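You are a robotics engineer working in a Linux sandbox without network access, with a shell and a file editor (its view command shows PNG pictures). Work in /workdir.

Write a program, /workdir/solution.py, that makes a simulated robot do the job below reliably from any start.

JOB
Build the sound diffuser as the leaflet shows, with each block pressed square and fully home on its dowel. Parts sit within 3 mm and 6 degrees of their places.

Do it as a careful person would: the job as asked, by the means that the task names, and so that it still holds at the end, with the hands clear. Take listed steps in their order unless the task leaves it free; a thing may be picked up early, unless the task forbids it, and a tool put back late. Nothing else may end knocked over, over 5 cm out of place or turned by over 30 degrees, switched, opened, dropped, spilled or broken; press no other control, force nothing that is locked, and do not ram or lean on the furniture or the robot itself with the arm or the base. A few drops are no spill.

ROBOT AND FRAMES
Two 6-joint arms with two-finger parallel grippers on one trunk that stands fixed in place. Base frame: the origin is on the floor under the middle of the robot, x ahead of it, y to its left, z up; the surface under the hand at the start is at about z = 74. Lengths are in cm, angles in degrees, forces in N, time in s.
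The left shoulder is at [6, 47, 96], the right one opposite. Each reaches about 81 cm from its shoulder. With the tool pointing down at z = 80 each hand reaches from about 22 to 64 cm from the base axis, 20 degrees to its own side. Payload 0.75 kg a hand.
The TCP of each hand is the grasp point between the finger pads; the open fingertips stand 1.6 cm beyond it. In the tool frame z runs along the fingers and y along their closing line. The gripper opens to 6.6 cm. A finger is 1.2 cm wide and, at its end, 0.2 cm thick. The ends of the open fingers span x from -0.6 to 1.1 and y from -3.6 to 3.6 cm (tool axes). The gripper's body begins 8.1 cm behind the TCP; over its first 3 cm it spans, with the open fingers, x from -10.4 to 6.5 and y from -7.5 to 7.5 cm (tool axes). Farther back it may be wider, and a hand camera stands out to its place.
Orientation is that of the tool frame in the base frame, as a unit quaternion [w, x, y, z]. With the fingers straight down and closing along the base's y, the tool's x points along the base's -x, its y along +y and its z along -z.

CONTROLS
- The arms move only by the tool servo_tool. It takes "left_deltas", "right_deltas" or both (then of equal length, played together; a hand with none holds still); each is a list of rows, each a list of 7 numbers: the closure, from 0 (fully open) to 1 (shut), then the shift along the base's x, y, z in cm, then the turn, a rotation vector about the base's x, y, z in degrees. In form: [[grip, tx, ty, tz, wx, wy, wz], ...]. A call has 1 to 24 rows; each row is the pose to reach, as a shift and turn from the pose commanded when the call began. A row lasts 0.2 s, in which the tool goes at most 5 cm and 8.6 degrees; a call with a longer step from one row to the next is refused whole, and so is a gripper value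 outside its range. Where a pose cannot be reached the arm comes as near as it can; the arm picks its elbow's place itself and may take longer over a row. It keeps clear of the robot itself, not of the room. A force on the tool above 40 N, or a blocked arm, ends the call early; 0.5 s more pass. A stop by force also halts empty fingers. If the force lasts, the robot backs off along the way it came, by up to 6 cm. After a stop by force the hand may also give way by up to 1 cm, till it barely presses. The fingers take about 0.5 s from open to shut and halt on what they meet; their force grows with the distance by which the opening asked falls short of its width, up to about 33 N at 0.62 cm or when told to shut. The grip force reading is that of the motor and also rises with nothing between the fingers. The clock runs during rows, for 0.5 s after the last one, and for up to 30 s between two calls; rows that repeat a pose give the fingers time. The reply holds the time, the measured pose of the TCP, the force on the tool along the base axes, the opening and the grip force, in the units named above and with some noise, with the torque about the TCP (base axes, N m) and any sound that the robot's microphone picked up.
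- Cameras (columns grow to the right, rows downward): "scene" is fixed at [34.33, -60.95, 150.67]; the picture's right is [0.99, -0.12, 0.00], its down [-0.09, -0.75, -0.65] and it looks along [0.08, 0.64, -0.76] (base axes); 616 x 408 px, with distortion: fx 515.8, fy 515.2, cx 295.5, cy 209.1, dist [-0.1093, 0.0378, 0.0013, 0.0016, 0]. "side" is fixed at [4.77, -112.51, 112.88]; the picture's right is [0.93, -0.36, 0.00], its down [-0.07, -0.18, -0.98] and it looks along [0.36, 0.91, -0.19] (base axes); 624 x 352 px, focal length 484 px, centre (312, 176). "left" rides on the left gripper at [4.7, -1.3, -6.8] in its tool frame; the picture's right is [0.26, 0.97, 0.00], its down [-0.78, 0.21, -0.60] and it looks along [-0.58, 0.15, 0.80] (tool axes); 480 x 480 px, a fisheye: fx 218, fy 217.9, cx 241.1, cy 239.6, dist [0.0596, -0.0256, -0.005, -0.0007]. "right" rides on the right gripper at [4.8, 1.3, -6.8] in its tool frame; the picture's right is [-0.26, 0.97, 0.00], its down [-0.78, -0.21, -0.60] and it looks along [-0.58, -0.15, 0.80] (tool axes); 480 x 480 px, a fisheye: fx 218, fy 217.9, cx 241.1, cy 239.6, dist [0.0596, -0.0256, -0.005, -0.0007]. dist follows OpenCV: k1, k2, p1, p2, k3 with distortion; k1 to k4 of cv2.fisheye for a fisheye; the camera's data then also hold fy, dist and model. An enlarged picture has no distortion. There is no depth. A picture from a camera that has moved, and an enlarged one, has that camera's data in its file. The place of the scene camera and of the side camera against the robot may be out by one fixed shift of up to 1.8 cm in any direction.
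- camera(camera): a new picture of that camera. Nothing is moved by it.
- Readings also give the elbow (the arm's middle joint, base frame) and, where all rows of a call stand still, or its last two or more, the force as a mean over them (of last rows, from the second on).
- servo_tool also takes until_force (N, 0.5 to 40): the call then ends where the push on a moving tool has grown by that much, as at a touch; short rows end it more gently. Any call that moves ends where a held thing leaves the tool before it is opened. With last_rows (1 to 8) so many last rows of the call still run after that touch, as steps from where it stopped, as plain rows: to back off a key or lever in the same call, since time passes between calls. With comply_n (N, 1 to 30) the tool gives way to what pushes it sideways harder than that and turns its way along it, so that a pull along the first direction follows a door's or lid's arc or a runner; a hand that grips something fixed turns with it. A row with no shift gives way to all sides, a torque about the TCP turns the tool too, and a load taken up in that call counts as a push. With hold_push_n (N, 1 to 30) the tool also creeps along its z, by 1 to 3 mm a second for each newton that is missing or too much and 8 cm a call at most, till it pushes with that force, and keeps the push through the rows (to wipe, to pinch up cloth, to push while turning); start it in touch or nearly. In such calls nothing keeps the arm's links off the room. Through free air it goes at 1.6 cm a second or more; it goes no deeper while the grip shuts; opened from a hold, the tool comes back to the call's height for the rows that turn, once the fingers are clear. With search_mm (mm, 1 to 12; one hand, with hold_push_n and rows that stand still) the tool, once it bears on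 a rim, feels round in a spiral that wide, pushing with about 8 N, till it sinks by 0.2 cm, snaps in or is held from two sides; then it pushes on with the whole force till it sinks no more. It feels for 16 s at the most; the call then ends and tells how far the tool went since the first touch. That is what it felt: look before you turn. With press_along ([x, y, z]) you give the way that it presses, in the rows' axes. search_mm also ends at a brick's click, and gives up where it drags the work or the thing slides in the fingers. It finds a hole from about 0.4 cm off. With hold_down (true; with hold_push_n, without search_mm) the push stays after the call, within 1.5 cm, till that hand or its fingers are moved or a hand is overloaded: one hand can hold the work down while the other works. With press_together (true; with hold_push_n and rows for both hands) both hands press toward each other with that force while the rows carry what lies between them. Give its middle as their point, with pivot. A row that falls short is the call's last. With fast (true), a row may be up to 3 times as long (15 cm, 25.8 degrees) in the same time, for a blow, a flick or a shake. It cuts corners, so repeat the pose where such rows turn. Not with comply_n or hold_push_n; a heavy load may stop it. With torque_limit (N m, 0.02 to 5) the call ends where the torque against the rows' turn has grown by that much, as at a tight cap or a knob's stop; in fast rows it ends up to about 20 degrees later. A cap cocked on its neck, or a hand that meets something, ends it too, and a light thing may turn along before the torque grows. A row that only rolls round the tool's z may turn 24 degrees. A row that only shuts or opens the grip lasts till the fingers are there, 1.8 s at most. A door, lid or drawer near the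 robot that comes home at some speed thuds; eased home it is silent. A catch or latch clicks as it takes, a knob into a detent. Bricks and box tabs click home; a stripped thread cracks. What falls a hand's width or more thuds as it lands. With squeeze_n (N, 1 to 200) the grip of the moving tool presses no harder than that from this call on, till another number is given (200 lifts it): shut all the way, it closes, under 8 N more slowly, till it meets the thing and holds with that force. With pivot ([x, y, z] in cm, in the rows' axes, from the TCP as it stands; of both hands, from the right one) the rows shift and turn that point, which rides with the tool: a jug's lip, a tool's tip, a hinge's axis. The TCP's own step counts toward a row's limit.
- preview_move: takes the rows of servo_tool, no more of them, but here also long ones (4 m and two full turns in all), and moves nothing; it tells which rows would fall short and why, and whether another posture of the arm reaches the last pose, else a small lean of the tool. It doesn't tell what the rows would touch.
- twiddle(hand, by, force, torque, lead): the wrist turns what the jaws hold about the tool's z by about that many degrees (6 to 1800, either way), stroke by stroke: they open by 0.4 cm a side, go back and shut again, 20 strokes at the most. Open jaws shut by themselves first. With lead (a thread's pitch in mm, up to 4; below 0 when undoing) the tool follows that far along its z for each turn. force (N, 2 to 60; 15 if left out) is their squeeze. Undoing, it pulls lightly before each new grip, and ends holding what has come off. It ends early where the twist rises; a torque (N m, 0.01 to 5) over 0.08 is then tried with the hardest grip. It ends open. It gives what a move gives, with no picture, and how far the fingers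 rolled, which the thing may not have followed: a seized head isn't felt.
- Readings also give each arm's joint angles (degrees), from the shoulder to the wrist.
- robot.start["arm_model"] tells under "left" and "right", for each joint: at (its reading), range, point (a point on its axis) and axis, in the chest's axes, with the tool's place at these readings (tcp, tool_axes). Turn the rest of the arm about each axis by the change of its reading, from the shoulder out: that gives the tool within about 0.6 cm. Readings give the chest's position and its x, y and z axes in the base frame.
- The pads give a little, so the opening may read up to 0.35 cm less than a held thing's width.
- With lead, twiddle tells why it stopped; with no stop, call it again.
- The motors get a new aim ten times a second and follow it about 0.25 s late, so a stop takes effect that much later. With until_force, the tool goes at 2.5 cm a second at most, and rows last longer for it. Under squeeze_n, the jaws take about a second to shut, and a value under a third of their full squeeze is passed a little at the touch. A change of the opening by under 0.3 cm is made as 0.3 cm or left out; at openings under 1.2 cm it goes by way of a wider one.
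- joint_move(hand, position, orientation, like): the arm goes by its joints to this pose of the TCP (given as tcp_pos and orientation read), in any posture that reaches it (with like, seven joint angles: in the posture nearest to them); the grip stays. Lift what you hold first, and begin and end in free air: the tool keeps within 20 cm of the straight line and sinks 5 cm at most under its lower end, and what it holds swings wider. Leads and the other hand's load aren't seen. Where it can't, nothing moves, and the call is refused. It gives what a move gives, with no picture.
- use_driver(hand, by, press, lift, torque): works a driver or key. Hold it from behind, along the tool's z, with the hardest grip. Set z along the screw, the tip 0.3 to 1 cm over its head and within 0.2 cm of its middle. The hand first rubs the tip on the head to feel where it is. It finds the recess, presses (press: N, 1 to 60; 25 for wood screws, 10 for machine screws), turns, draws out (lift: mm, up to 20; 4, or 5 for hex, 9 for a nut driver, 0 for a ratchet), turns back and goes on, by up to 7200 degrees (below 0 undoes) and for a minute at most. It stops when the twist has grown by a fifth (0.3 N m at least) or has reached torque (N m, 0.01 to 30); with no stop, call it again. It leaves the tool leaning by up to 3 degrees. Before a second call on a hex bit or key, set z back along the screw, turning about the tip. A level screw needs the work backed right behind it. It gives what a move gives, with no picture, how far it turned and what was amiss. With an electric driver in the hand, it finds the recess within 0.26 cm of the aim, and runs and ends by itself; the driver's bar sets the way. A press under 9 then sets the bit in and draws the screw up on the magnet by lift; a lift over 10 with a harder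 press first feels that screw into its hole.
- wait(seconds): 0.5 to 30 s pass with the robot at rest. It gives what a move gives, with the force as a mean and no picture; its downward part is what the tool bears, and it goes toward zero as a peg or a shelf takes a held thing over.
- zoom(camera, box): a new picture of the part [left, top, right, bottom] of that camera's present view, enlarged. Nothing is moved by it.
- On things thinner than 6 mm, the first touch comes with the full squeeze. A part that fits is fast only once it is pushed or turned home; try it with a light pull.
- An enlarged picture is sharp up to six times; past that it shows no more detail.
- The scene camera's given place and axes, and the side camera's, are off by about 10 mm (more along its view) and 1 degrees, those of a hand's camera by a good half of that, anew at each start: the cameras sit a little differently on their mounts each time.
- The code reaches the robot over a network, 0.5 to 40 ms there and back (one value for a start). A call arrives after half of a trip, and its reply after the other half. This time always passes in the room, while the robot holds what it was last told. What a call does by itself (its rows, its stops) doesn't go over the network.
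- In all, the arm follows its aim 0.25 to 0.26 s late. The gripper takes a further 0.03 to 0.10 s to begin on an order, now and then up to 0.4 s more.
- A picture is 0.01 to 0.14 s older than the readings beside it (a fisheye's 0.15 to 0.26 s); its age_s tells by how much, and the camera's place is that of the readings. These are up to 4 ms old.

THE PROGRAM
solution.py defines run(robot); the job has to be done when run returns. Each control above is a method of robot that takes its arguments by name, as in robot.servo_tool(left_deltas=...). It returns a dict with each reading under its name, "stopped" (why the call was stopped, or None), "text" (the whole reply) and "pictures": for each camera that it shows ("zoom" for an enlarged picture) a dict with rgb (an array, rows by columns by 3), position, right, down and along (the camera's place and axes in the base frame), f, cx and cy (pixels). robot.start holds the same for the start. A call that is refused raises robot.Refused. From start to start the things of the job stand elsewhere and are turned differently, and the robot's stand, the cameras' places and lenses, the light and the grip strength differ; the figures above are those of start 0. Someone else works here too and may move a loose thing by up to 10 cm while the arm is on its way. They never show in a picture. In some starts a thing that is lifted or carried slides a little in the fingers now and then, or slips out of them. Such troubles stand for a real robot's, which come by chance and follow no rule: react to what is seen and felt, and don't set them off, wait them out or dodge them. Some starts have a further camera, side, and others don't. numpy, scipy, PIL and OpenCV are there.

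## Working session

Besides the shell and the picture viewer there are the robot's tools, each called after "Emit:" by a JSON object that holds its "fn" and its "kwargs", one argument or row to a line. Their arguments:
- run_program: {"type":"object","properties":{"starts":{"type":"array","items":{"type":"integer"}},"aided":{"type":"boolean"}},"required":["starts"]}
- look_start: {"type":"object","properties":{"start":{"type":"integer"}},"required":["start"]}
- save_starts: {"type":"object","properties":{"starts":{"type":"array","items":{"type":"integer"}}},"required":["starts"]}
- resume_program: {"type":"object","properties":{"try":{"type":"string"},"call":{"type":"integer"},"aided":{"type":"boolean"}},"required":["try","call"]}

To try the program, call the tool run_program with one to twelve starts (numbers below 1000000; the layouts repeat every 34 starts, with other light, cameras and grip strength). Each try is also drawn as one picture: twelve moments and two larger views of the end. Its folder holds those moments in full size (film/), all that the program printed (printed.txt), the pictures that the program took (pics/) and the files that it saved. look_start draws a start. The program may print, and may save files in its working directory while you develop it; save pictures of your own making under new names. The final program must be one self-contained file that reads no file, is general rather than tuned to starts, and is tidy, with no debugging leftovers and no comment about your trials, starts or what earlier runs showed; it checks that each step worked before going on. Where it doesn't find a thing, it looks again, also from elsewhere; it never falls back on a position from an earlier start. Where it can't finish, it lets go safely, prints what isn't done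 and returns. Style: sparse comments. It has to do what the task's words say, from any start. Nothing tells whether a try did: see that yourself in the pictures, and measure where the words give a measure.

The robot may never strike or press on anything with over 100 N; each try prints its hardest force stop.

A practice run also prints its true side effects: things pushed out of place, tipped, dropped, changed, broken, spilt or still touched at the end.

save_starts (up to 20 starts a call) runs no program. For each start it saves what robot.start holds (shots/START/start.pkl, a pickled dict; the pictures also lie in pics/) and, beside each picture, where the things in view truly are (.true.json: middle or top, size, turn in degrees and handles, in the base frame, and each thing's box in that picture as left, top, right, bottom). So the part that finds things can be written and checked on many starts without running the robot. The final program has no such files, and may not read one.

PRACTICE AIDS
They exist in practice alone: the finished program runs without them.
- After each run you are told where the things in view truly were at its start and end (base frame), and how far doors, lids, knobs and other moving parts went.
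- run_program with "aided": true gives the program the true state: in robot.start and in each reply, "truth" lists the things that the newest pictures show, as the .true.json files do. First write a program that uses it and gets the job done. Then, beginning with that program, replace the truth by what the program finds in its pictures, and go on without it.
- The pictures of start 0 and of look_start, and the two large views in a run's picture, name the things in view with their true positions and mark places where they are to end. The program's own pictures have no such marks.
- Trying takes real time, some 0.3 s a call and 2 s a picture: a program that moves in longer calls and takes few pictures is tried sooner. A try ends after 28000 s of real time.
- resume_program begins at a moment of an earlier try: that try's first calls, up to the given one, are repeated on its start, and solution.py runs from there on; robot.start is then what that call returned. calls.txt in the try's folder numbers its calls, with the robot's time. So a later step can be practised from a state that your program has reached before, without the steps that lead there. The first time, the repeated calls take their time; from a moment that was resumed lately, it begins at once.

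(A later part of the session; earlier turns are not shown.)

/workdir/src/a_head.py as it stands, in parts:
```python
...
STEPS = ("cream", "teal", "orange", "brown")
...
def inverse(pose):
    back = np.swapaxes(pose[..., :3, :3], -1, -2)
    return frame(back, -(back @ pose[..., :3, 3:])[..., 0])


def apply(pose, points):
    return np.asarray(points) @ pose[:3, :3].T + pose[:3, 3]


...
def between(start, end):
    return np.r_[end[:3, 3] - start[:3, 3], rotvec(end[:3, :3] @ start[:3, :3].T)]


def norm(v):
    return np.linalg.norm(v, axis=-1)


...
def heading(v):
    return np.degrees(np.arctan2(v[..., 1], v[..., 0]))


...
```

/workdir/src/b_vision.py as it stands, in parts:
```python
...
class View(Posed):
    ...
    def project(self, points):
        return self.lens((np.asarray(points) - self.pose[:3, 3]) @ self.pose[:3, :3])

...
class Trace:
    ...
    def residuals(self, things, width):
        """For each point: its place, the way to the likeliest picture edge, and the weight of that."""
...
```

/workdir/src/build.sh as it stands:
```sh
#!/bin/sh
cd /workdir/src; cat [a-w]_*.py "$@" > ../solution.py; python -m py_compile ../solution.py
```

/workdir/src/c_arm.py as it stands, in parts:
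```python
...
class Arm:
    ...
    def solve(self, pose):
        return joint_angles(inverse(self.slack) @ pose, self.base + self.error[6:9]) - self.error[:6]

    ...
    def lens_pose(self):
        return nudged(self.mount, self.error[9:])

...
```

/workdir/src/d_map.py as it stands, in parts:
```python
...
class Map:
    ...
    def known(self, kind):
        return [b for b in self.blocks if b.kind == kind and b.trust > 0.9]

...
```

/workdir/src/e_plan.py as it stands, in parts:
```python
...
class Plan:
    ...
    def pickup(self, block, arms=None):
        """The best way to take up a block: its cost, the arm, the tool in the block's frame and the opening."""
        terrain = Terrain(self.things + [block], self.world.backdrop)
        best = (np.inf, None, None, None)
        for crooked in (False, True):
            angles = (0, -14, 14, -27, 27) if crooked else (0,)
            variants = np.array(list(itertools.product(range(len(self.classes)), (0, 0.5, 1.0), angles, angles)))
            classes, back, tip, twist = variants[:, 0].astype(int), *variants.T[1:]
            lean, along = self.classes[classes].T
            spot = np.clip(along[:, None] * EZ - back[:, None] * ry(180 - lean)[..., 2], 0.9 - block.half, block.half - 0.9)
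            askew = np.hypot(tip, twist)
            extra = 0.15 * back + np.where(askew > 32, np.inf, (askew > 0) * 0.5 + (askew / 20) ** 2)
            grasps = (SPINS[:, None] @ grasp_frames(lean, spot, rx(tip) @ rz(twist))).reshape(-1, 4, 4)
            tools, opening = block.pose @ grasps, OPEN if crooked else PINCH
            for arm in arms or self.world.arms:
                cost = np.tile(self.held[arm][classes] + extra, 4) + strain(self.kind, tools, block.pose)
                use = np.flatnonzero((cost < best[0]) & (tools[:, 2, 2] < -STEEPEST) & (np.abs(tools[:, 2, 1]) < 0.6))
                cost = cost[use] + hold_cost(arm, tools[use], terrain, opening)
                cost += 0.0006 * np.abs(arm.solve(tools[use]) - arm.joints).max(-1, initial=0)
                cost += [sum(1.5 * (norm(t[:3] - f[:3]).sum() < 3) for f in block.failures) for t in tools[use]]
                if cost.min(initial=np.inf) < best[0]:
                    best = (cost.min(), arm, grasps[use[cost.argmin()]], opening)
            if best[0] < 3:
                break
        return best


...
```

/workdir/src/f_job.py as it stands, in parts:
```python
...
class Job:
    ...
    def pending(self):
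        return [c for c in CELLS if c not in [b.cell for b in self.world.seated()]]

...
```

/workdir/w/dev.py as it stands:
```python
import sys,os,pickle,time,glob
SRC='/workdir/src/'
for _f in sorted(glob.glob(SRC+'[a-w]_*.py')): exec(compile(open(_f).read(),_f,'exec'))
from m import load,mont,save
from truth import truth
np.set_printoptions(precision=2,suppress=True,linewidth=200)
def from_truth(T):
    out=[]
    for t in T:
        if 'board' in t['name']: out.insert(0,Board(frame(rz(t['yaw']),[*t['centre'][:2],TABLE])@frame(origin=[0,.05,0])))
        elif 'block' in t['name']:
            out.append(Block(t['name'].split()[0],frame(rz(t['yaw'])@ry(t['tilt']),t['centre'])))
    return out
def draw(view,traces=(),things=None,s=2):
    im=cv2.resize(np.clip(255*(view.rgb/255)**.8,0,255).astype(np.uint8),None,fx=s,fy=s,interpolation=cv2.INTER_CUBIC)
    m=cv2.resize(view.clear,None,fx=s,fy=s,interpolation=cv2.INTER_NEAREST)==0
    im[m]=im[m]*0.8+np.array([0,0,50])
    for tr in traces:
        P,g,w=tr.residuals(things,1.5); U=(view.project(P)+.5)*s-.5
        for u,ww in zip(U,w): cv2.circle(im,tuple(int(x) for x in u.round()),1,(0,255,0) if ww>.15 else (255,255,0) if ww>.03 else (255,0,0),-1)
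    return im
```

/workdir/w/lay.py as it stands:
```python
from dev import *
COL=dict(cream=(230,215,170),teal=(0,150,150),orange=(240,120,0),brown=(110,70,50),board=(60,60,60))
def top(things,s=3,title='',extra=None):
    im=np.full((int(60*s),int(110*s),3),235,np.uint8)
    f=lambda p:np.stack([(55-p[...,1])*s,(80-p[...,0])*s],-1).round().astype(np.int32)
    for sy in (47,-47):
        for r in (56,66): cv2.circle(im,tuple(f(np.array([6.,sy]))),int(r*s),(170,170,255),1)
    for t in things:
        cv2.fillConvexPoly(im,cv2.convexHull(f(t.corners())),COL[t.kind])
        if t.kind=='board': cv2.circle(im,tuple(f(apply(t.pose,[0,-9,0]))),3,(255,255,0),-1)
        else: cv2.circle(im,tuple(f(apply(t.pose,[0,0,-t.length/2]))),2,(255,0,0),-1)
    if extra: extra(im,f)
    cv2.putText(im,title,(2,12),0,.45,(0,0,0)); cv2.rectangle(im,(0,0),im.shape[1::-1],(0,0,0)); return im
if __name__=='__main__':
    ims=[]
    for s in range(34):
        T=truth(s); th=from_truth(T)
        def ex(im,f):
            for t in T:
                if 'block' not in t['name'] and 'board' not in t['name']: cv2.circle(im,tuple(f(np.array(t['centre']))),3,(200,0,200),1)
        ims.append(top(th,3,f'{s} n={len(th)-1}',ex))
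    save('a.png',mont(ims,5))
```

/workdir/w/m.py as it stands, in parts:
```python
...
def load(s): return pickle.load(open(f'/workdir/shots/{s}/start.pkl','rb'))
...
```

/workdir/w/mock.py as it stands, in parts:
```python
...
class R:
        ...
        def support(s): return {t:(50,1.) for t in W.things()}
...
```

```bash
cd /workdir/src; sed -i 's/(askew > 0) \* 0.5 + (askew/(askew > 0) * 1.3 + (askew/; s/if best\[0\] < 3:/if best[0] < 4:/' e_plan.py
cat > x_log.py <<'E'


# ---- development logging
import pickle, time, traceback
np.set_printoptions(precision=2, suppress=True, linewidth=250)
OUT = open('out.txt', 'w'); S = dict(t=0, n=0, calls=0, truth=None, looks=[])
def P(*a): print('%4.0f' % S['t'], *a, file=OUT, flush=True)
def drawn(view, s=1):
    im = np.clip(255 * (view.rgb / 255) ** .8, 0, 255).astype(np.uint8)
    if hasattr(view, 'trace'):
        Q, g, w = view.trace.residuals(view.things, 1.5); U = view.project(Q).round().astype(int)
        for u, ww in zip(U, w): cv2.circle(im, (int(u[0]), int(u[1])), 1, (0, 255, 0) if ww > .15 else (255, 255, 0) if ww > .03 else (255, 0, 0), -1)
    return im
class Spy:
    def __init__(s, r): s.r = r; s.start = r.start; s.Refused = r.Refused
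    def __getattr__(s, n):
        def f(**k):
            o = getattr(s.r, n)(**k); S['calls'] += 1; S['t'] = o.get('clock', S['t'])
            if n == 'camera': S['truth'] = o.get('truth')
            for l in o.get('text', '').split('\n'):
                if 'sound' in l or 'thud' in l or 'click' in l: P('   SOUND', l[:150])
            return o
        return f
def name(b): return '%s(%.1f,%.1f,%.1f)' % (b.kind, *b.pose[:3, 3])
def wrap_(cls, n, before=None, after=None):
    f = getattr(cls, n)
    def g(*a, **k):
        if before: before(*a)
        r = f(*a, **k)
        if after: after(r, *a)
        return r
    setattr(cls, n, g)
tilt_ = lambda t: '%.0f' % np.degrees(np.arccos(np.clip(-t[2, 2], -1, 1)))
def after_look(v, W, a):
    S['n'] += 1; im = drawn(v); txt = ''
    if a.load:
        pose = v.pose; v.pose = a.lens_pose()
        for e in a.load.edges: cv2.polylines(im, [v.project(apply(a.load.local, np.linspace(e[0], e[1], 6))).round().astype(np.int32)], False, (255, 0, 255), 1)
        v.pose = pose; txt = ' load %.2f %s' % (a.load.seen, between(S.get('grasp', a.load.local), a.load.local)[[0, 2, 4]]); S['grasp'] = a.load.local
        if 'home' in S: txt += ' err %s' % between(S['home'], inverse(W.board.pose) @ a.load.pose)
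    else: S.pop('grasp', 0)
    cv2.imwrite('v%03d.jpg' % S['n'], im[..., ::-1], [1, 88])
    n, sup = np.array(list(v.support.values()) or [[0, 0]]).T
    low = [name(t) + '%.1f' % s[1] for t, s in v.support.items() if s[0] > 20 and s[1] < .6]
    sl = between(inverse(a.slack) @ a.pose, a.pose)
    P('   v%03d c%d %s n%d sup %.2f/%d slack %.2f/%.2f' % (S['n'], S['calls'], a.side[0], len(W.blocks), n @ sup / max(1, n.sum()), n.sum(), norm(sl[:3]), norm(sl[3:])) + txt, *low)
    S['looks'].append(dict(n=S['n'], call=S['calls'], side=a.side, joints=a.joints, gap=a.gap, error=a.error, pose=v.pose, grey=a.grey, truth=S['truth'], board=W.board and W.board.pose, blocks=[(b.kind, b.pose, b.cell, b.trust, b.hole_odds, b is a.load) for b in W.blocks]))
wrap_(Map, 'look', None, after_look)
wrap_(Map, 'drop', lambda W, b: b.trust > -.01 and b.carrier is None or P('   drop', name(b)))
def before_fetch(J, plan, b, er):
    c, a, g, o = plan.pickup(b); P('FETCH', '' if er[0] else 'aside', a.side, name(b), 'cost %.1f tilt %s open %.1f hole %.1f' % (c, tilt_(b.pose @ g), o, b.hole_odds), 'q', a.solve(b.pose @ g).round())
wrap_(Job, 'fetch', before_fetch)
wrap_(Job, 'place', lambda J, a, p: P('PLACE', 'up' if p[2, 2] > .9 else 'lying', p[:2, 3], 'tilt', tilt_(p @ inverse(a.load.local))))
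def before_seat(J, a, h, c): S['home'] = h; P('SEAT', c, a.side, 'tilt', tilt_(h @ inverse(a.load.local)), 'q', a.solve(J.world.board.pose @ h @ inverse(a.load.local)).round())
wrap_(Job, 'seat', before_seat, lambda r, *a: S.pop('home', 0))
wrap_(Job, 'slide', lambda J, a, t, s: P('SLIDE', a.side, s, 'tilt', tilt_(t), 'from', J.world.board.pose[:2, 3], heading(J.world.board.pose[:3, 0])), lambda r, J, *a: P('   board', J.world.board.pose[:2, 3], heading(J.world.board.pose[:3, 0])))
wrap_(Job, 'search', lambda J: P('SEARCH', {k: len(J.world.known(k)) for k in STEPS}))
wrap_(Job, 'unblock', lambda J, *a: P('UNBLOCK', a[0], a[-1]))
wrap_(Job, 'recover', lambda J, t: (P('TROUBLE', t, 'gap', J.active.gap, J.active.force), S.pop('home', 0)))
wrap_(Job, 'survey', None, lambda r, J: P('SURVEYED', J.world.backdrop, [(b.kind[:2], round(b.trust, 1), round(b.hole_odds, 1)) for b in J.world.blocks]))
def after_line(r, a, pose, pace=.5, learn=True):
    if not learn or pace <= .3:
        e = between(S['home'], inverse(S['J'].world.board.pose) @ a.load.pose) if 'home' in S and a.load else None
        P('      line miss', between(pose, a.pose)[:3], *(['at', e[:3]] if e is not None else []))
wrap_(Arm, 'line', None, after_line)
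wrap_(Arm, 'press', None, lambda r, a, p, f: P('      press', f, 'F', a.force, 'miss', between(p, a.pose)))
wrap_(Arm, 'grip', None, lambda r, a, o: o or P('      gap', a.gap))
wrap_(Job, 'build', lambda J: S.update(J=J))
run0 = run
def run(robot):
    try: run0(Spy(robot))
    except Exception: P(traceback.format_exc()); raise
    finally:
        P('END cpu %.0f' % time.process_time(), 'pending', S['J'].pending()); pickle.dump(S['looks'], open('looks.pkl', 'wb'))
E
./build.sh x_log.py; cd ../w; (python mock.py $(seq 1 2 33) > o1.txt 2>&1 & python mock.py $(seq 0 2 33) > o2.txt 2>&1; wait); sort -n o1.txt o2.txt | cut -c1-900
```

```text
   |park Lcr(36,24)c0.8 t0 >up(53,27)t0 |park Lcr(38,16)c1.0 t0 >up(39,19)t0 |park Rbr(36,-1)c1.9 t0 >ly(57,-32)t0 |park Lor(64,18)c1.8 t30 >up(38,-1)t30 |park Ror(38,-1)c2.4 t0 >up(43,-33)t0 |park Rcr(37,9)c2.0 t30 >up(35,-38)t30 |SLIDE l [-15.   8.] |Lcr(53,27)c0.3 t15 >S11 t15 |Rcr(34,-15)c0.9 t30 >S22 t30 |Rcr(35,-38)c1.3 t30 >S03 t30 |UNBLOCK |SEARCH |UNBLOCK |SEARCH
   |park Rbr(31,-6)c1.1 t0 >ly(43,-42)t0 |SLIDE r [-13.   0.] |Rcr(34,-34)c0.4 t15 >S11 t15 |Rcr(31,-25)c0.4 t15 >S22 t15 |Lcr(29,8)c0.5 t15 >S30 t15 |Lcr(57,11)c8.8 t47 X >up(29,7)t45 |Rcr(29,7)c0.5 t15 >S03 t15 |Rte(30,16)c2.1 t45 >up(34,-23)t45 |Rte(34,-23)c0.4 t15 >S12 t15 |Rte(62,-30)c2.2 t30 >up(54,-45)t60 |Rte(54,-45)c0.4 t15 >S20 t15 |UNBLOCK |SEARCH |UNBLOCK |SEARCH
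   |park Rcr(33,-20)c0.8 t0 >up(57,-48)t0 |park Ror(34,-6)c1.0 t0 >ly(38,-50)t0 |park Ror(49,2)c4.9 t20 X >ly(50,-51)t13 |SLIDE r [-13.   3.] |Rcr(57,-48)c0.4 t15 >S11 t15 |Rcr(34,-33)c0.4 t15 >S22 t15 |Lcr(43,13)c0.5 t15 >S30 t15 |Lcr(55,10)c1.8 t15 >up(30,8)t15 |Rcr(30,8)c0.5 t15 >S03 t15 |Lte(62,7)c2.1 t45 >S20 t45 |Rte(51,-27)c3.0 t0 >ly(53,-16)t0 |Rte(53,-16)c1.9 t45 >S12 t45 |UNBLOCK |SEARCH |UNBLOCK |SEARCH
   |park Rcr(37,18)c3.2 t45 >up(57,-33)t45 |SLIDE l [-7. 15.] |Lcr(38,7)c0.3 t15 >S11 t15 |Rcr(57,-33)c1.8 t15 >up(35,8)t15 |Lcr(35,8)c0.5 t15 >S30 t15 |Rcr(56,-12)c2.0 t30 >up(36,9)t30 |Lcr(36,9)c0.7 t15 >S03 t15 |UNBLOCK |SEARCH |UNBLOCK |SEARCH
0 left 0 moves 29 park 4 crooked 1 unblock 0 limit 0 close 0 sim 1010 cpu 33 ['|SLIDE r [-13.   6.]', '|SLIDE r [ 0. -1.]', '|SLIDE l [0. 1.]']
1 left 0 moves 29 park 4 crooked 2 unblock 1 limit 0 close 0 sim 971 cpu 30 ['|SLIDE r [-13.   0.]']
2 left 0 moves 30 park 4 crooked 1 unblock 0 limit 0 close 0 sim 1003 cpu 29 ['|SLIDE r [-13.   4.]']
3 left 0 moves 29 park 3 crooked 2 unblock 0 limit 0 close 0 sim 1033 cpu 35 ['|SLIDE r [-13.   5.]', '|SLIDE l [0. 1.]', '|SLIDE r [ 0. -1.]', '|SLIDE l [0. 1.]']
4 left 0 moves 25 park 2 crooked 1 unblock 0 limit 0 close 0 sim 925 cpu 27 ['|SLIDE l [-13.   2.]', '|SLIDE l [ 0. -1.]', '|SLIDE r [ 0. -2.]']
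5 left 0 moves 26 park 3 crooked 2 unblock 0 limit 0 close 0 sim 937 cpu 28 ['|SLIDE r [-13.   6.]', '|SLIDE l [0. 1.]']
6 left 0 moves 32 park 4 crooked 2 unblock 0 limit 0 close 0 sim 1061 cpu 32 ['|SLIDE r [-13.   6.]']
7 left 0 moves 29 park 2 crooked 1 unblock 0 limit 0 close 0 sim 958 cpu 26 ['|SLIDE l [-10.   5.]']
8 left 0 moves 30 park 5 crooked 1 unblock 0 limit 0 close 0 sim 1009 cpu 25 ['|SLIDE r [-14. -19.]']
9 left 8 moves 10 park 1 crooked 1 unblock 2 limit 0 close 0 sim 336 cpu 10 ['|SLIDE r [-13.   0.]']
10 left 0 moves 28 park 3 crooked 0 unblock 0 limit 0 close 0 sim 969 cpu 25 ['|SLIDE r [-13.   0.]']
11 left 0 moves 28 park 4 crooked 1 unblock 1 limit 0 close 0 sim 930 cpu 30 ['|SLIDE r [-13.   5.]', '|SLIDE l [0. 1.]']
12 left 0 moves 28 park 3 crooked 2 unblock 0 limit 0 close 0 sim 1023 cpu 27 ['|SLIDE r [-13.   5.]', '|SLIDE l [0. 1.]', '|SLIDE r [ 0. -1.]', '|SLIDE l [0. 1.]']
13 left 0 moves 29 park 3 crooked 0 unblock 0 limit 0 close 0 sim 970 cpu 25 ['|SLIDE r [-16.   0.]']
14 left 0 moves 30 park 6 crooked 2 unblock 0 limit 0 close 0 sim 996 cpu 24 ['|SLIDE r [-15.   2.]', '|SLIDE r [-1.  0.]']
15 left 0 moves 30 park 3 crooked 4 unblock 2 limit 0 close 0 sim 1002 cpu 29 ['|SLIDE r [-3. -2.]']
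16 left 0 moves 30 park 5 crooked 2 unblock 0 limit 0 close 0 sim 986 cpu 30 ['|SLIDE l [-13.  -4.]']
17 left 0 moves 28 park 3 crooked 1 unblock 0 limit 0 close 0 sim 984 cpu 25 ['|SLIDE r [-13.   2.]']
18 left 0 moves 28 park 4 crooked 0 unblock 0 limit 0 close 0 sim 963 cpu 27 ['|SLIDE r [-9. -7.]']
19 left 0 moves 29 park 3 crooked 1 unblock 0 limit 0 close 0 sim 1000 cpu 24 ['|SLIDE l [-12.   2.]']
20 left 0 moves 28 park 3 crooked 1 unblock 0 limit 0 close 0 sim 1002 cpu 24 ['|SLIDE l [-14.   1.]', '|SLIDE l [1. 7.]']
21 left 0 moves 30 park 6 crooked 2 unblock 0 limit 0 close 0 sim 1059 cpu 20 ['|SLIDE l [-16.   9.]']
22 left 11 moves 9 park 6 crooked 0 unblock 2 limit 0 close 0 sim 319 cpu 8 ['|SLIDE l [-15.   8.]']
23 left 0 moves 29 park 3 crooked 2 unblock 0 limit 0 close 0 sim 969 cpu 30 ['|SLIDE r [-13.   6.]']
24 left 11 moves 6 park 1 crooked 0 unblock 2 limit 0 close 0 sim 219 cpu 6 ['|SLIDE l [-7. 15.]']
25 left 0 moves 29 park 4 crooked 2 unblock 0 limit 0 close 0 sim 991 cpu 29 ['|SLIDE r [-13.   6.]']
26 left 0 moves 27 park 3 crooked 2 unblock 0 limit 0 close 0 sim 917 cpu 27 ['|SLIDE r [-13.   6.]']
27 left 0 moves 37 park 9 crooked 2 unblock 0 limit 0 close 0 sim 1192 cpu 27 ['|SLIDE l [-13.  11.]']
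28 left 0 moves 29 park 3 crooked 3 unblock 0 limit 0 close 0 sim 966 cpu 28 ['|SLIDE r [-13.   0.]']
29 left 8 moves 11 park 3 crooked 1 unblock 2 limit 0 close 0 sim 377 cpu 12 ['|SLIDE r [-13.   3.]']
30 left 0 moves 31 park 4 crooked 1 unblock 0 limit 0 close 0 sim 1048 cpu 30 ['|SLIDE r [-13.  -6.]']
31 left 0 moves 25 park 2 crooked 1 unblock 0 limit 0 close 0 sim 848 cpu 22 ['|SLIDE r [-16.   2.]']
32 left 0 moves 29 park 5 crooked 2 unblock 0 limit 0 close 0 sim 1001 cpu 24 ['|SLIDE r [-13. -12.]']
33 left 0 moves 29 park 3 crooked 1 unblock 0 limit 0 close 0 sim 1017 cpu 29 ['|SLIDE r [-13.   2.]']
```

```bash
cd /workdir/src; ls -la; wc -l *.py; cat a_head.py
```

```text
total 156
drwxr-xr-x 2 agent agent  4096 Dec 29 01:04 .
drwxr-xr-x 9 agent agent  4096 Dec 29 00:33 ..
-rw-r--r-- 1 agent agent  3180 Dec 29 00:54 a_head.py
-rw-r--r-- 1 agent agent 27394 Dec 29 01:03 b_vision.py
-rwxr-xr-x 1 agent agent   101 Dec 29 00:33 build.sh
-rw-r--r-- 1 agent agent  9755 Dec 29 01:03 c_arm.py
-rw-r--r-- 1 agent agent 10683 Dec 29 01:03 d_map.py
-rw-r--r-- 1 agent agent 16692 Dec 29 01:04 e_plan.py
-rw-r--r-- 1 agent agent 14196 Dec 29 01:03 f_job.py
-rw-r--r-- 1 agent agent  1107 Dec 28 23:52 x1.py
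-rw-r--r-- 1 agent agent  1322 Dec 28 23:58 x2.py
-rw-r--r-- 1 agent agent  2522 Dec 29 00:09 x3.py
-rw-r--r-- 1 agent agent  1139 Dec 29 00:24 x4.py
-rw-r--r-- 1 agent agent  4892 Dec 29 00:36 x5.py
-rw-r--r-- 1 agent agent  2167 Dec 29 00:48 x6.py
-rw-r--r-- 1 agent agent  1037 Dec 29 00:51 x7.py
-rw-r--r-- 1 agent agent  4983 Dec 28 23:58 x_base.py
-rw-r--r-- 1 agent agent   971 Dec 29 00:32 x_dev.py
-rw-r--r-- 1 agent agent  4993 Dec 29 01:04 x_log.py
   114 a_head.py
   539 b_vision.py
   198 c_arm.py
   214 d_map.py
   298 e_plan.py
   340 f_job.py
    19 x1.py
    26 x2.py
    36 x3.py
    21 x4.py
    67 x5.py
    32 x6.py
    17 x7.py
    88 x_base.py
    19 x_dev.py
    74 x_log.py
  2102 total
"""Builds the sound diffuser of the leaflet: 14 blocks pressed onto the dowels of the board."""
import itertools

import cv2
import numpy as np
from scipy.linalg import block_diag
from scipy.spatial.transform import Rotation

TABLE = 74.0
SIDE = 4.0
LENGTH = {"cream": 3.0, "teal": 6.0, "orange": 9.0, "brown": 12.0}
STEPS = ("cream", "teal", "orange", "brown")
# The leaflet's view from above; the yellow plate lies below the last row.
PLAN = ((None, "brown", "orange", "cream"),
        ("orange", "cream", "teal", "brown"),
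        ("teal", "brown", "cream", "orange"),
        ("cream", "orange", None, "teal"))
CELLS = [(r, c) for r in range(4) for c in range(4) if PLAN[r][c]]
COUNT = {kind: sum(row.count(kind) for row in PLAN) for kind in STEPS}
PITCH, OUTER, INNER = 4.15, 9.55, 8.35
FEET, FLOOR, RIM, DOWEL_TOP, DOWEL_RADIUS = 0.3, 2.0, 2.5, 3.5, 0.38
EX, EY, EZ = np.eye(3)


# ---------------------------------------------------------------- geometry

def rot(vector):
    return Rotation.from_rotvec(np.radians(vector)).as_matrix()


def rotvec(matrix):
    return np.degrees(Rotation.from_matrix(matrix).as_rotvec())


def axis_rot(axis, angle):
    """Rotation matrices about a coordinate axis, for one angle or an array of them."""
    a = np.radians(angle)
    i, j = (axis + 1) % 3, (axis + 2) % 3
    out = np.zeros(np.shape(a) + (3, 3))
    out[..., axis, axis] = 1
    out[..., i, i] = out[..., j, j] = np.cos(a)
    out[..., j, i] = np.sin(a)
    out[..., i, j] = -np.sin(a)
    return out


def rx(angle):
    return axis_rot(0, angle)


def ry(angle):
    return axis_rot(1, angle)


def rz(angle):
    return axis_rot(2, angle)


def frame(rotation=np.eye(3), origin=(0, 0, 0)):
    rotation, origin = np.asarray(rotation), np.asarray(origin, float)
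    out = np.zeros(np.broadcast_shapes(rotation.shape[:-2], origin.shape[:-1]) + (4, 4))
    out[..., :3, :3], out[..., :3, 3], out[..., 3, 3] = rotation, origin, 1
    return out


def inverse(pose):
    back = np.swapaxes(pose[..., :3, :3], -1, -2)
    return frame(back, -(back @ pose[..., :3, 3:])[..., 0])


def apply(pose, points):
    return np.asarray(points) @ pose[:3, :3].T + pose[:3, 3]


def nudged(pose, step):
    """The pose shifted by step[:3] and turned about its own origin by step[3:], in world axes."""
    step = np.asarray(step, float)
    return frame(rot(step[..., 3:]) @ pose[:3, :3], pose[:3, 3] + step[..., :3])


def shifted(pose, shift):
    return frame(pose[..., :3, :3], pose[..., :3, 3] + np.asarray(shift, float))


def between(start, end):
    return np.r_[end[:3, 3] - start[:3, 3], rotvec(end[:3, :3] @ start[:3, :3].T)]


def norm(v):
    return np.linalg.norm(v, axis=-1)


def unit(v):
    return v / np.maximum(norm(v), 1e-9)[..., None]


def heading(v):
    return np.degrees(np.arctan2(v[..., 1], v[..., 0]))


def wrap(angle, period=360.0):
    return (angle + period / 2) % period - period / 2


def cell_centre(cell):
    return np.array([(cell[1] - 1.5) * PITCH, (1.5 - cell[0]) * PITCH, 0.0])


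def spread(*errors):
    return np.diag(np.square(np.array(errors, float)))


def resting(shift, turn):
    return spread(shift, shift, 0.003, 0.01, 0.01, turn)
```

```bash
cd /workdir/src; cat e_plan.py
```

```text
# ---------------------------------------------------------------- planning

STEEPEST = np.cos(np.radians(61))
SPINS = frame(rz(90.0 * np.arange(4)))
# From a shoulder to a cell, within which a block can be lifted over its neighbours and lowered with ease.
COMFORT = {"cream": 60.0, "teal": 59.5, "orange": 58.0, "brown": 56.0}


class Terrain:
    """The height of all that a hand or its load may meet."""
    STEP = 0.25
    GRID = ground(STEP, 0.0)

    def __init__(self, things, backdrop):
        self.layers = {0: np.float32(np.maximum(TABLE, TABLE + 2.0 * (self.GRID[..., 0] - backdrop)))}
        boxes = [box for thing in things for box in thing.boxes()]
        for board in [t for t in things if t.kind == "board"]:
            half = np.array([DOWEL_RADIUS, DOWEL_RADIUS, DOWEL_TOP / 2])
            boxes += [(board.pose @ frame(origin=d + half[2] * EZ), half) for d in board.dowels]
        for pose, half in boxes:
            rows, columns = self.index(apply(pose, CORNERS * half))
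            patch = np.s_[rows.min():rows.max() + 1, columns.min():columns.max() + 1]
            start, run = apply(inverse(pose), self.GRID[patch]), np.where(np.abs(pose[2, :3]) < 1e-9, 1e-9, pose[2, :3])
            a, b = (-half - start) / run, (half - start) / run
            enter, leave = np.minimum(a, b).max(-1), np.maximum(a, b).min(-1)
            self.layers[0][patch] = np.maximum(self.layers[0][patch], leave * (enter < leave))

    @classmethod
    def index(cls, points):
        return tuple(np.clip((points[..., k] - cls.GRID[0, 0, k]) / cls.STEP + 0.5, 0, cls.GRID.shape[k] - 1).astype(int)
                     for k in (0, 1))

    @classmethod
    def footprint(cls, corners, margin=0.0):
        mask = np.zeros(cls.GRID.shape[:2], np.uint8)
        cv2.fillConvexPoly(mask, cv2.convexHull(np.int32(np.column_stack(cls.index(corners)[::-1]))), 1)
        return cls.grown(mask, margin)

    @classmethod
    def grown(cls, layer, radius):
        return cv2.dilate(layer, cv2.getStructuringElement(cv2.MORPH_ELLIPSE, (2 * round(radius / cls.STEP) + 1,) * 2))

    def clearance(self, poses, points, *radii):
        """For each radius: how far the points of each pose stay above all that lies within it."""
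        out = np.zeros((len(radii), len(poses)))
        for first in range(0, len(poses), 4000):
            world = carried(poses[first:first + 4000], points)
            index = self.index(world)
            for k, radius in enumerate(radii):
                if radius not in self.layers:
                    self.layers[radius] = self.grown(self.layers[0], radius)
                out[k, first:first + 4000] = (world[..., 2] - self.layers[radius][index]).min(-1)
        return out


def carried(poses, points):
    """The points as each of the poses places them."""
    rows = np.float32(poses[:, :3]).reshape(-1, 4) @ np.float32(np.c_[points, np.ones(len(points))]).T
    return rows.reshape(len(poses), 3, -1).transpose(0, 2, 1)


def lattice(half, counts):
    return np.array(list(itertools.product(*[np.linspace(-h, h, n) for h, n in zip(half, counts)])))


def finger_points(opening):
    out = []
    for z in (1.7, 0.8, -0.2, -1.5, -3.4, -5.3):
        half, inner, outer = (np.interp(-z, -FINGER[:, 0], column) for column in FINGER.T[1:])
        out += [[x, side * (opening / 2 + y), z] for side in (-1, 1) for x in (-half, half) for y in (inner, outer)]
    return np.array(out)


BODY_POINTS = np.vstack([middle + lattice(half, (2, 2 + 2 * (half[1] > 5), 2)) for middle, half in BODY])


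def hand_points(arm):
    points = [BODY_POINTS, finger_points(arm.gap)]
    if arm.load:
        points.append(apply(arm.load.local, lattice(arm.load.half, (3, 3, 5))))
    return np.vstack(points)


def hold_cost(arm, tools, terrain, opening=PINCH, rise=4.0, caution=0.0):
    """How awkward it is to have the hand at each pose and to leave it upward; infinite if that can't be."""
    cost = np.full(len(tools), np.inf)
    use = np.flatnonzero(norm(tools[:, :3, 3] - HAND * tools[:, :3, 2] - arm.base) < UPPER + FOREARM + 1)
    joints = np.stack([arm.solve(shifted(tools[use], h * EZ)) for h in (0, rise)])
    spare = np.minimum(joints - LOW, HIGH - joints).min(0)
    keep = spare.min(-1) > 0.5 + 8 * caution
    use, spare = use[keep], spare[keep]
    tight, easy = terrain.clearance(tools[use], finger_points(opening + 4 * caution), 0.25, 0.75)
    close, far = terrain.clearance(tools[use], BODY_POINTS, 1.0, 2.5)
    tilt = np.degrees(np.arccos(np.clip(-tools[use, 2, 2], -1, 1)))
    value = (0.6 * (np.clip(1 - spare / 14, 0, 1) ** 2).sum(-1) + 0.25 * (tilt / 45) ** 3
             + 0.3 * np.clip(0.8 - easy, 0, 1) + 0.3 * np.clip(1 - far / 2, 0, 1))
    cost[use] = np.where((tight > 0.25 + caution) & (close > 0.6 + 2 * caution), value, np.inf)
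    return cost


def grasp_frames(lean, spot, twist=np.eye(3)):
    """The tool in a block's frame: fingers leaning from its axis by lean, the pads at spot."""
    turn = ry(180 - lean) @ twist
    return frame(turn, spot - PAD * turn[..., 2])


def grasp_classes(kind):
    """Rows of lean and of the pads' place along the block."""
    reach = LENGTH[kind] / 2 - 1.2
    shares = (0.0, 0.5, 1.0) if reach > 1 else (1.0,)
    return np.unique([(lean, share * reach * end + 0.0) for lean in range(-180, 180, 15) for share in shares
                      for end in (-1, 1) if end * np.cos(np.radians(lean)) > -0.01], axis=0)


def strain(kind, tools, poses):
    """The cost of the block's weight twisting it in the fingers."""
    lever = norm((tools[..., :3, 3] + PAD * tools[..., :3, 2] - poses[..., :3, 3])[..., :2])
    return 0.5 * (lever * LENGTH[kind] / 42) ** 2


def seat_pose(board, kind, cell):
    return board.pose @ frame(origin=cell_centre(cell) + (FLOOR + LENGTH[kind] / 2) * EZ)


def skyline(world, cell):
    """How far above its seat a block has to be to pass over what stands round the cell."""
    near = [b.length for b in world.seated() if np.abs(np.subtract(b.cell, cell)).max() == 1]
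    return max(near + [DOWEL_TOP - FLOOR])


class Plan:
    """The cheapest chains of regrasps that bring a block of one kind to one of the cells or, with none, out of the way."""

    def __init__(self, world, kind, cells, reserved=None, without=()):
        self.world, self.kind, self.cells = world, kind, cells
        self.things = [t for t in world.things() if t not in without]
        self.terrain = Terrain(self.things, world.backdrop)
        self.classes = grasp_classes(kind)
        self.grasps = grasp_frames(self.classes[:, 0], self.classes[:, 1:] * EZ)
        self.places, self.place_cost = self.free_places(reserved)
        tables = {arm: self.costs(arm, self.places, self.grasps, 0.1).min(1) for arm in world.arms}
        seats = {arm: self.seat_costs(arm, self.grasps).min((0, 1), initial=np.inf) for arm in world.arms}
        self.onward = np.full(len(self.places), np.inf) if cells else self.parking_costs(tables)
        for _ in range(5):
            rest = (self.place_cost + self.onward)[:, None]
            self.held = {arm: np.minimum(seats[arm], (tables[arm] + rest).min(0, initial=np.inf)) for arm in tables}
            if cells:
                self.onward = 1 + np.min([(tables[arm] + self.held[arm]).min(1) for arm in tables], axis=0)

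    def free_places(self, reserved):
        half = np.array([SIDE, SIDE, LENGTH[self.kind]]) / 2
        spots = ground(3.0).reshape(-1, 3) + np.r_[self.world.dice.uniform(-1.5, 1.5, 2), 0]
        spots = spots[np.min([norm(spots[:, :2] - arm.base[:2]) for arm in self.world.arms], axis=0) < 61]
        yaws = np.arange(0, 360, 30) + self.world.dice.uniform(0, 30)
        turns = np.concatenate([rz(yaws[:3]), rz(yaws) @ ry(90)])
        blocked = self.world.cluttered() | (0 if reserved is None else reserved)
        spots = spots[blocked[Terrain.index(spots)] == 0]
        places = frame(turns, spots[:, None] + (np.abs(turns[:, 2]) @ half)[:, None] * EZ).reshape(-1, 4, 4)
        points = lattice(half, (3, 3, 2 + int(half[2])))
        places = places[~Terrain.grown(blocked, 1.25)[Terrain.index(carried(places, points))].any(1)]
        crowded = self.terrain.clearance(places, points, 1.25, 2.5, 4.0) < -0.5
        cost = 0.15 * crowded[1] + 0.1 * crowded[2] + 0.004 * norm(places[:, :3, 3] - self.world.board.pose[:3, 3])
        return places[~crowded[0]], cost[~crowded[0]]

    def parking_costs(self, tables):
        """Prefers low blocks that the arm nearest to the board's goal takes up again with ease."""
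        arm = min(tables, key=lambda a: norm(a.base[:2] - self.world.goal[:2]))
        useful = np.abs(self.classes[:, 0]) < 50
        height = self.places[:, 2, 3] - TABLE
        return 0.5 * np.minimum(tables[arm][:, useful].min(1), 2) + 0.2 * height

    def costs(self, arm, poses, grasps, caution=0.0, rise=4.0):
        """For each pose of the block, quarter turn about its axis and grasp."""
        options = (SPINS[:, None] @ grasps).reshape(-1, 4, 4)
        rising = np.einsum("pj,gjk->pgk", poses[:, 2, :3], options[:, :3, 1:3])
        near = norm(poses[:, :2, 3] - arm.base[:2]) < 75
        pose, option = np.nonzero((rising[..., 1] < -STEEPEST) & (np.abs(rising[..., 0]) < 0.6) & near[:, None])
        tools, cost = poses[pose] @ options[option], np.full(rising.shape[:2], np.inf)
        cost[pose, option] = hold_cost(arm, tools, self.terrain, PINCH, rise, caution) + strain(self.kind, tools, poses[pose])
        return cost.reshape(len(poses), 4, len(grasps))

    def seat_costs(self, arm, grasps):
        """For each cell, quarter turn and grasp; the camera sees best from a little below the fingers' line."""
        lean = np.degrees(np.arctan2(grasps[:, 0, 2], -grasps[:, 2, 2]) * np.sign(grasps[:, 1, 1]))
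        depth = LENGTH[self.kind] / 2 - (grasps[:, 2, 3] + PAD * grasps[:, 2, 2])
        extra = np.where(np.abs(lean - 12) < 38, 0.3 * ((lean - 12) / 18) ** 2 + 0.25 * np.maximum(depth - 1.5, 0), np.inf)
        seats = [self.costs(arm, seat_pose(self.world.board, self.kind, c)[None], grasps, 0, skyline(self.world, c) + 1.5)[0]
                 for c in self.cells]
        return np.reshape(seats, (len(seats), 4, len(grasps))) + extra

    def destination(self, arm):
        """For the block in the hand: the cost, the pose to bring it to and the cell, if that is its seat."""
        grasp = inverse(arm.load.local)[None]
        options = [(np.inf, None, None)]
        if len(self.places):
            rest = self.place_cost + np.minimum(self.onward, 20)
            cost = self.costs(arm, self.places, grasp)[..., 0] + rest[:, None]
            place, spin = np.unravel_index(cost.argmin(), cost.shape)
            options.append((cost.min(), self.places[place] @ SPINS[spin], None))
        if self.cells and arm.load.hole_odds >= SURE:
            cost = self.seat_costs(arm, grasp)[..., 0]
            cell, spin = np.unravel_index(cost.argmin(), cost.shape)
            options.append((cost.min(), seat_pose(self.world.board, self.kind, self.cells[cell]) @ SPINS[spin], self.cells[cell]))
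        return min(options, key=lambda o: o[0])

    def pickup(self, block, arms=None):
        """The best way to take up a block: its cost, the arm, the tool in the block's frame and the opening."""
        terrain = Terrain(self.things + [block], self.world.backdrop)
        best = (np.inf, None, None, None)
        for crooked in (False, True):
            angles = (0, -14, 14, -27, 27) if crooked else (0,)
            variants = np.array(list(itertools.product(range(len(self.classes)), (0, 0.5, 1.0), angles, angles)))
            classes, back, tip, twist = variants[:, 0].astype(int), *variants.T[1:]
            lean, along = self.classes[classes].T
            spot = np.clip(along[:, None] * EZ - back[:, None] * ry(180 - lean)[..., 2], 0.9 - block.half, block.half - 0.9)
            askew = np.hypot(tip, twist)
            extra = 0.15 * back + np.where(askew > 32, np.inf, (askew > 0) * 1.3 + (askew / 20) ** 2)
            grasps = (SPINS[:, None] @ grasp_frames(lean, spot, rx(tip) @ rz(twist))).reshape(-1, 4, 4)
            tools, opening = block.pose @ grasps, OPEN if crooked else PINCH
            for arm in arms or self.world.arms:
                cost = np.tile(self.held[arm][classes] + extra, 4) + strain(self.kind, tools, block.pose)
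                use = np.flatnonzero((cost < best[0]) & (tools[:, 2, 2] < -STEEPEST) & (np.abs(tools[:, 2, 1]) < 0.6))
                cost = cost[use] + hold_cost(arm, tools[use], terrain, opening)
                cost += 0.0006 * np.abs(arm.solve(tools[use]) - arm.joints).max(-1, initial=0)
                cost += [sum(1.5 * (norm(t[:3] - f[:3]).sum() < 3) for f in block.failures) for t in tools[use]]
                if cost.min(initial=np.inf) < best[0]:
                    best = (cost.min(), arm, grasps[use[cost.argmin()]], opening)
            if best[0] < 4:
                break
        return best


def board_slide(world, cells):
    """The shift that brings the cells within easy reach, or None if there is no need for one."""
    board, blocks = world.board, world.loose()
    shifts = np.array([(x, y, 0) for x in np.arange(-27, 10, 1.0) for y in np.arange(-25, 26, 1.0)])
    still = norm(shifts).argmin()
    middles = apply(board.pose, [cell_centre(c) for c in cells]) + shifts[:, None]
    excess = np.array([norm(middles[..., :2] - arm.base[:2]) for arm in world.arms]) - [COMFORT[PLAN[r][c]] for r, c in cells]
    cost = 1.5 * np.maximum(excess.min(0), 0).max(1)
    outline = carried(shifted(board.pose, shifts), lattice([OUTER + 1.2, OUTER + 1.2, 0], (16, 16, 1)))
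    cost += 0.4 * np.maximum(world.cluttered()[Terrain.index(outline)].sum(1) - 4, 0) + 20 * (outline[..., 0].min(1) < 24.5)
    if cost[still] < 2.5:
        return None
    for k, arm in enumerate(world.arms):
        for kind in STEPS:
            own = sum(b.kind == kind and norm(b.pose[:2, 3] - world.arms[1 - k].base[:2]) > 64 for b in blocks)
            served = (excess[k] < 2) @ np.array([PLAN[r][c] == kind for r, c in cells], float)
            cost += 0.4 * np.maximum(own - served, 0)
    ways = unit(board.dowels[norm(board.dowels) > 5] @ board.pose[:3, :3].T)
    cost += 0.06 * norm(shifts) * (1 + 3 * np.arccos(np.clip(unit(shifts) @ ways.T, -1, 1)).min(1))
    order = np.argsort(cost)[:80]
    cost = cost[order] + [0.8 * len(in_the_way(world, shifts[k])) for k in order]
    return shifts[order[cost.argmin()]] if order[cost.argmin()] != still else None


def swept(board, shift, margin):
    return Terrain.footprint(np.vstack([board.corners(), board.corners() + shift]), margin)


def in_the_way(world, shift):
    area = swept(world.board, shift, 1.0)
    return [b for b in world.loose() if area[Terrain.index(apply(b.pose, lattice(b.half, (3, 3, 5))))].any()]


def board_handle(world, shift):
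    """The arm and tool pose for pulling the board along by a dowel that leads the way, or None."""
    terrain, best = Terrain(world.things(), world.backdrop), (np.inf, None)
    turns = (rz(np.arange(0, 360, 15.0))[:, None] @ ry(180 - np.array([-15, 0, 15, 30.0]))).reshape(-1, 3, 3)
    for cell in set(CELLS) - {b.cell for b in world.seated()}:
        offset = world.board.pose[:3, :3] @ cell_centre(cell)
        tools = frame(turns, world.board.pose[:3, 3] + offset + (DOWEL_TOP - 0.4) * EZ - (PAD + 0.2) * turns[..., 2])
        astray = 0.5 * norm(np.cross(offset, unit(shift))) - 0.3 * offset @ unit(shift)
        for arm in world.arms:
            cost = astray + hold_cost(arm, tools, terrain, 2.6)
            cost[~(arm.reaches(shifted(tools, shift), 3) & arm.reaches(shifted(tools, shift + 4 * EZ), 3))] = np.inf
            if cost.min() < best[0]:
                best = (cost.min(), (arm, tools[cost.argmin()]))
    return best[1]


def route(arm, goal, terrain):
    """A path of postures to the goal, raised at the shoulder as far as the terrain asks."""
    share = np.linspace(0, 1, 41)[:, None]
    direct, points = arm.joints + share * (goal - arm.joints), hand_points(arm)
    ends = terrain.clearance(arm.forward(direct[[0, -1]]), points, 1.5)[0]
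    wanted, best = min(1.5, ends.min() - 0.2), (-np.inf, None)
    for lift in (0, 2, 4, 6, 9, 12, 16, 20, 25):
        for ramp in (3, 8, 40):
            path = direct - lift * np.minimum(ramp * np.minimum(share, 1 - share), 1) * np.eye(6)[1]
            dense = path[:-1] + np.linspace(0, 1, 4)[1:, None, None] * np.diff(path, axis=0)
            clear = terrain.clearance(arm.forward(dense.reshape(-1, 6)), points, 1.5).min()
            if clear >= wanted:
                return path[1:]
            best = max(best, (clear, path[1:]), key=lambda b: b[0])
    return best[1]
```

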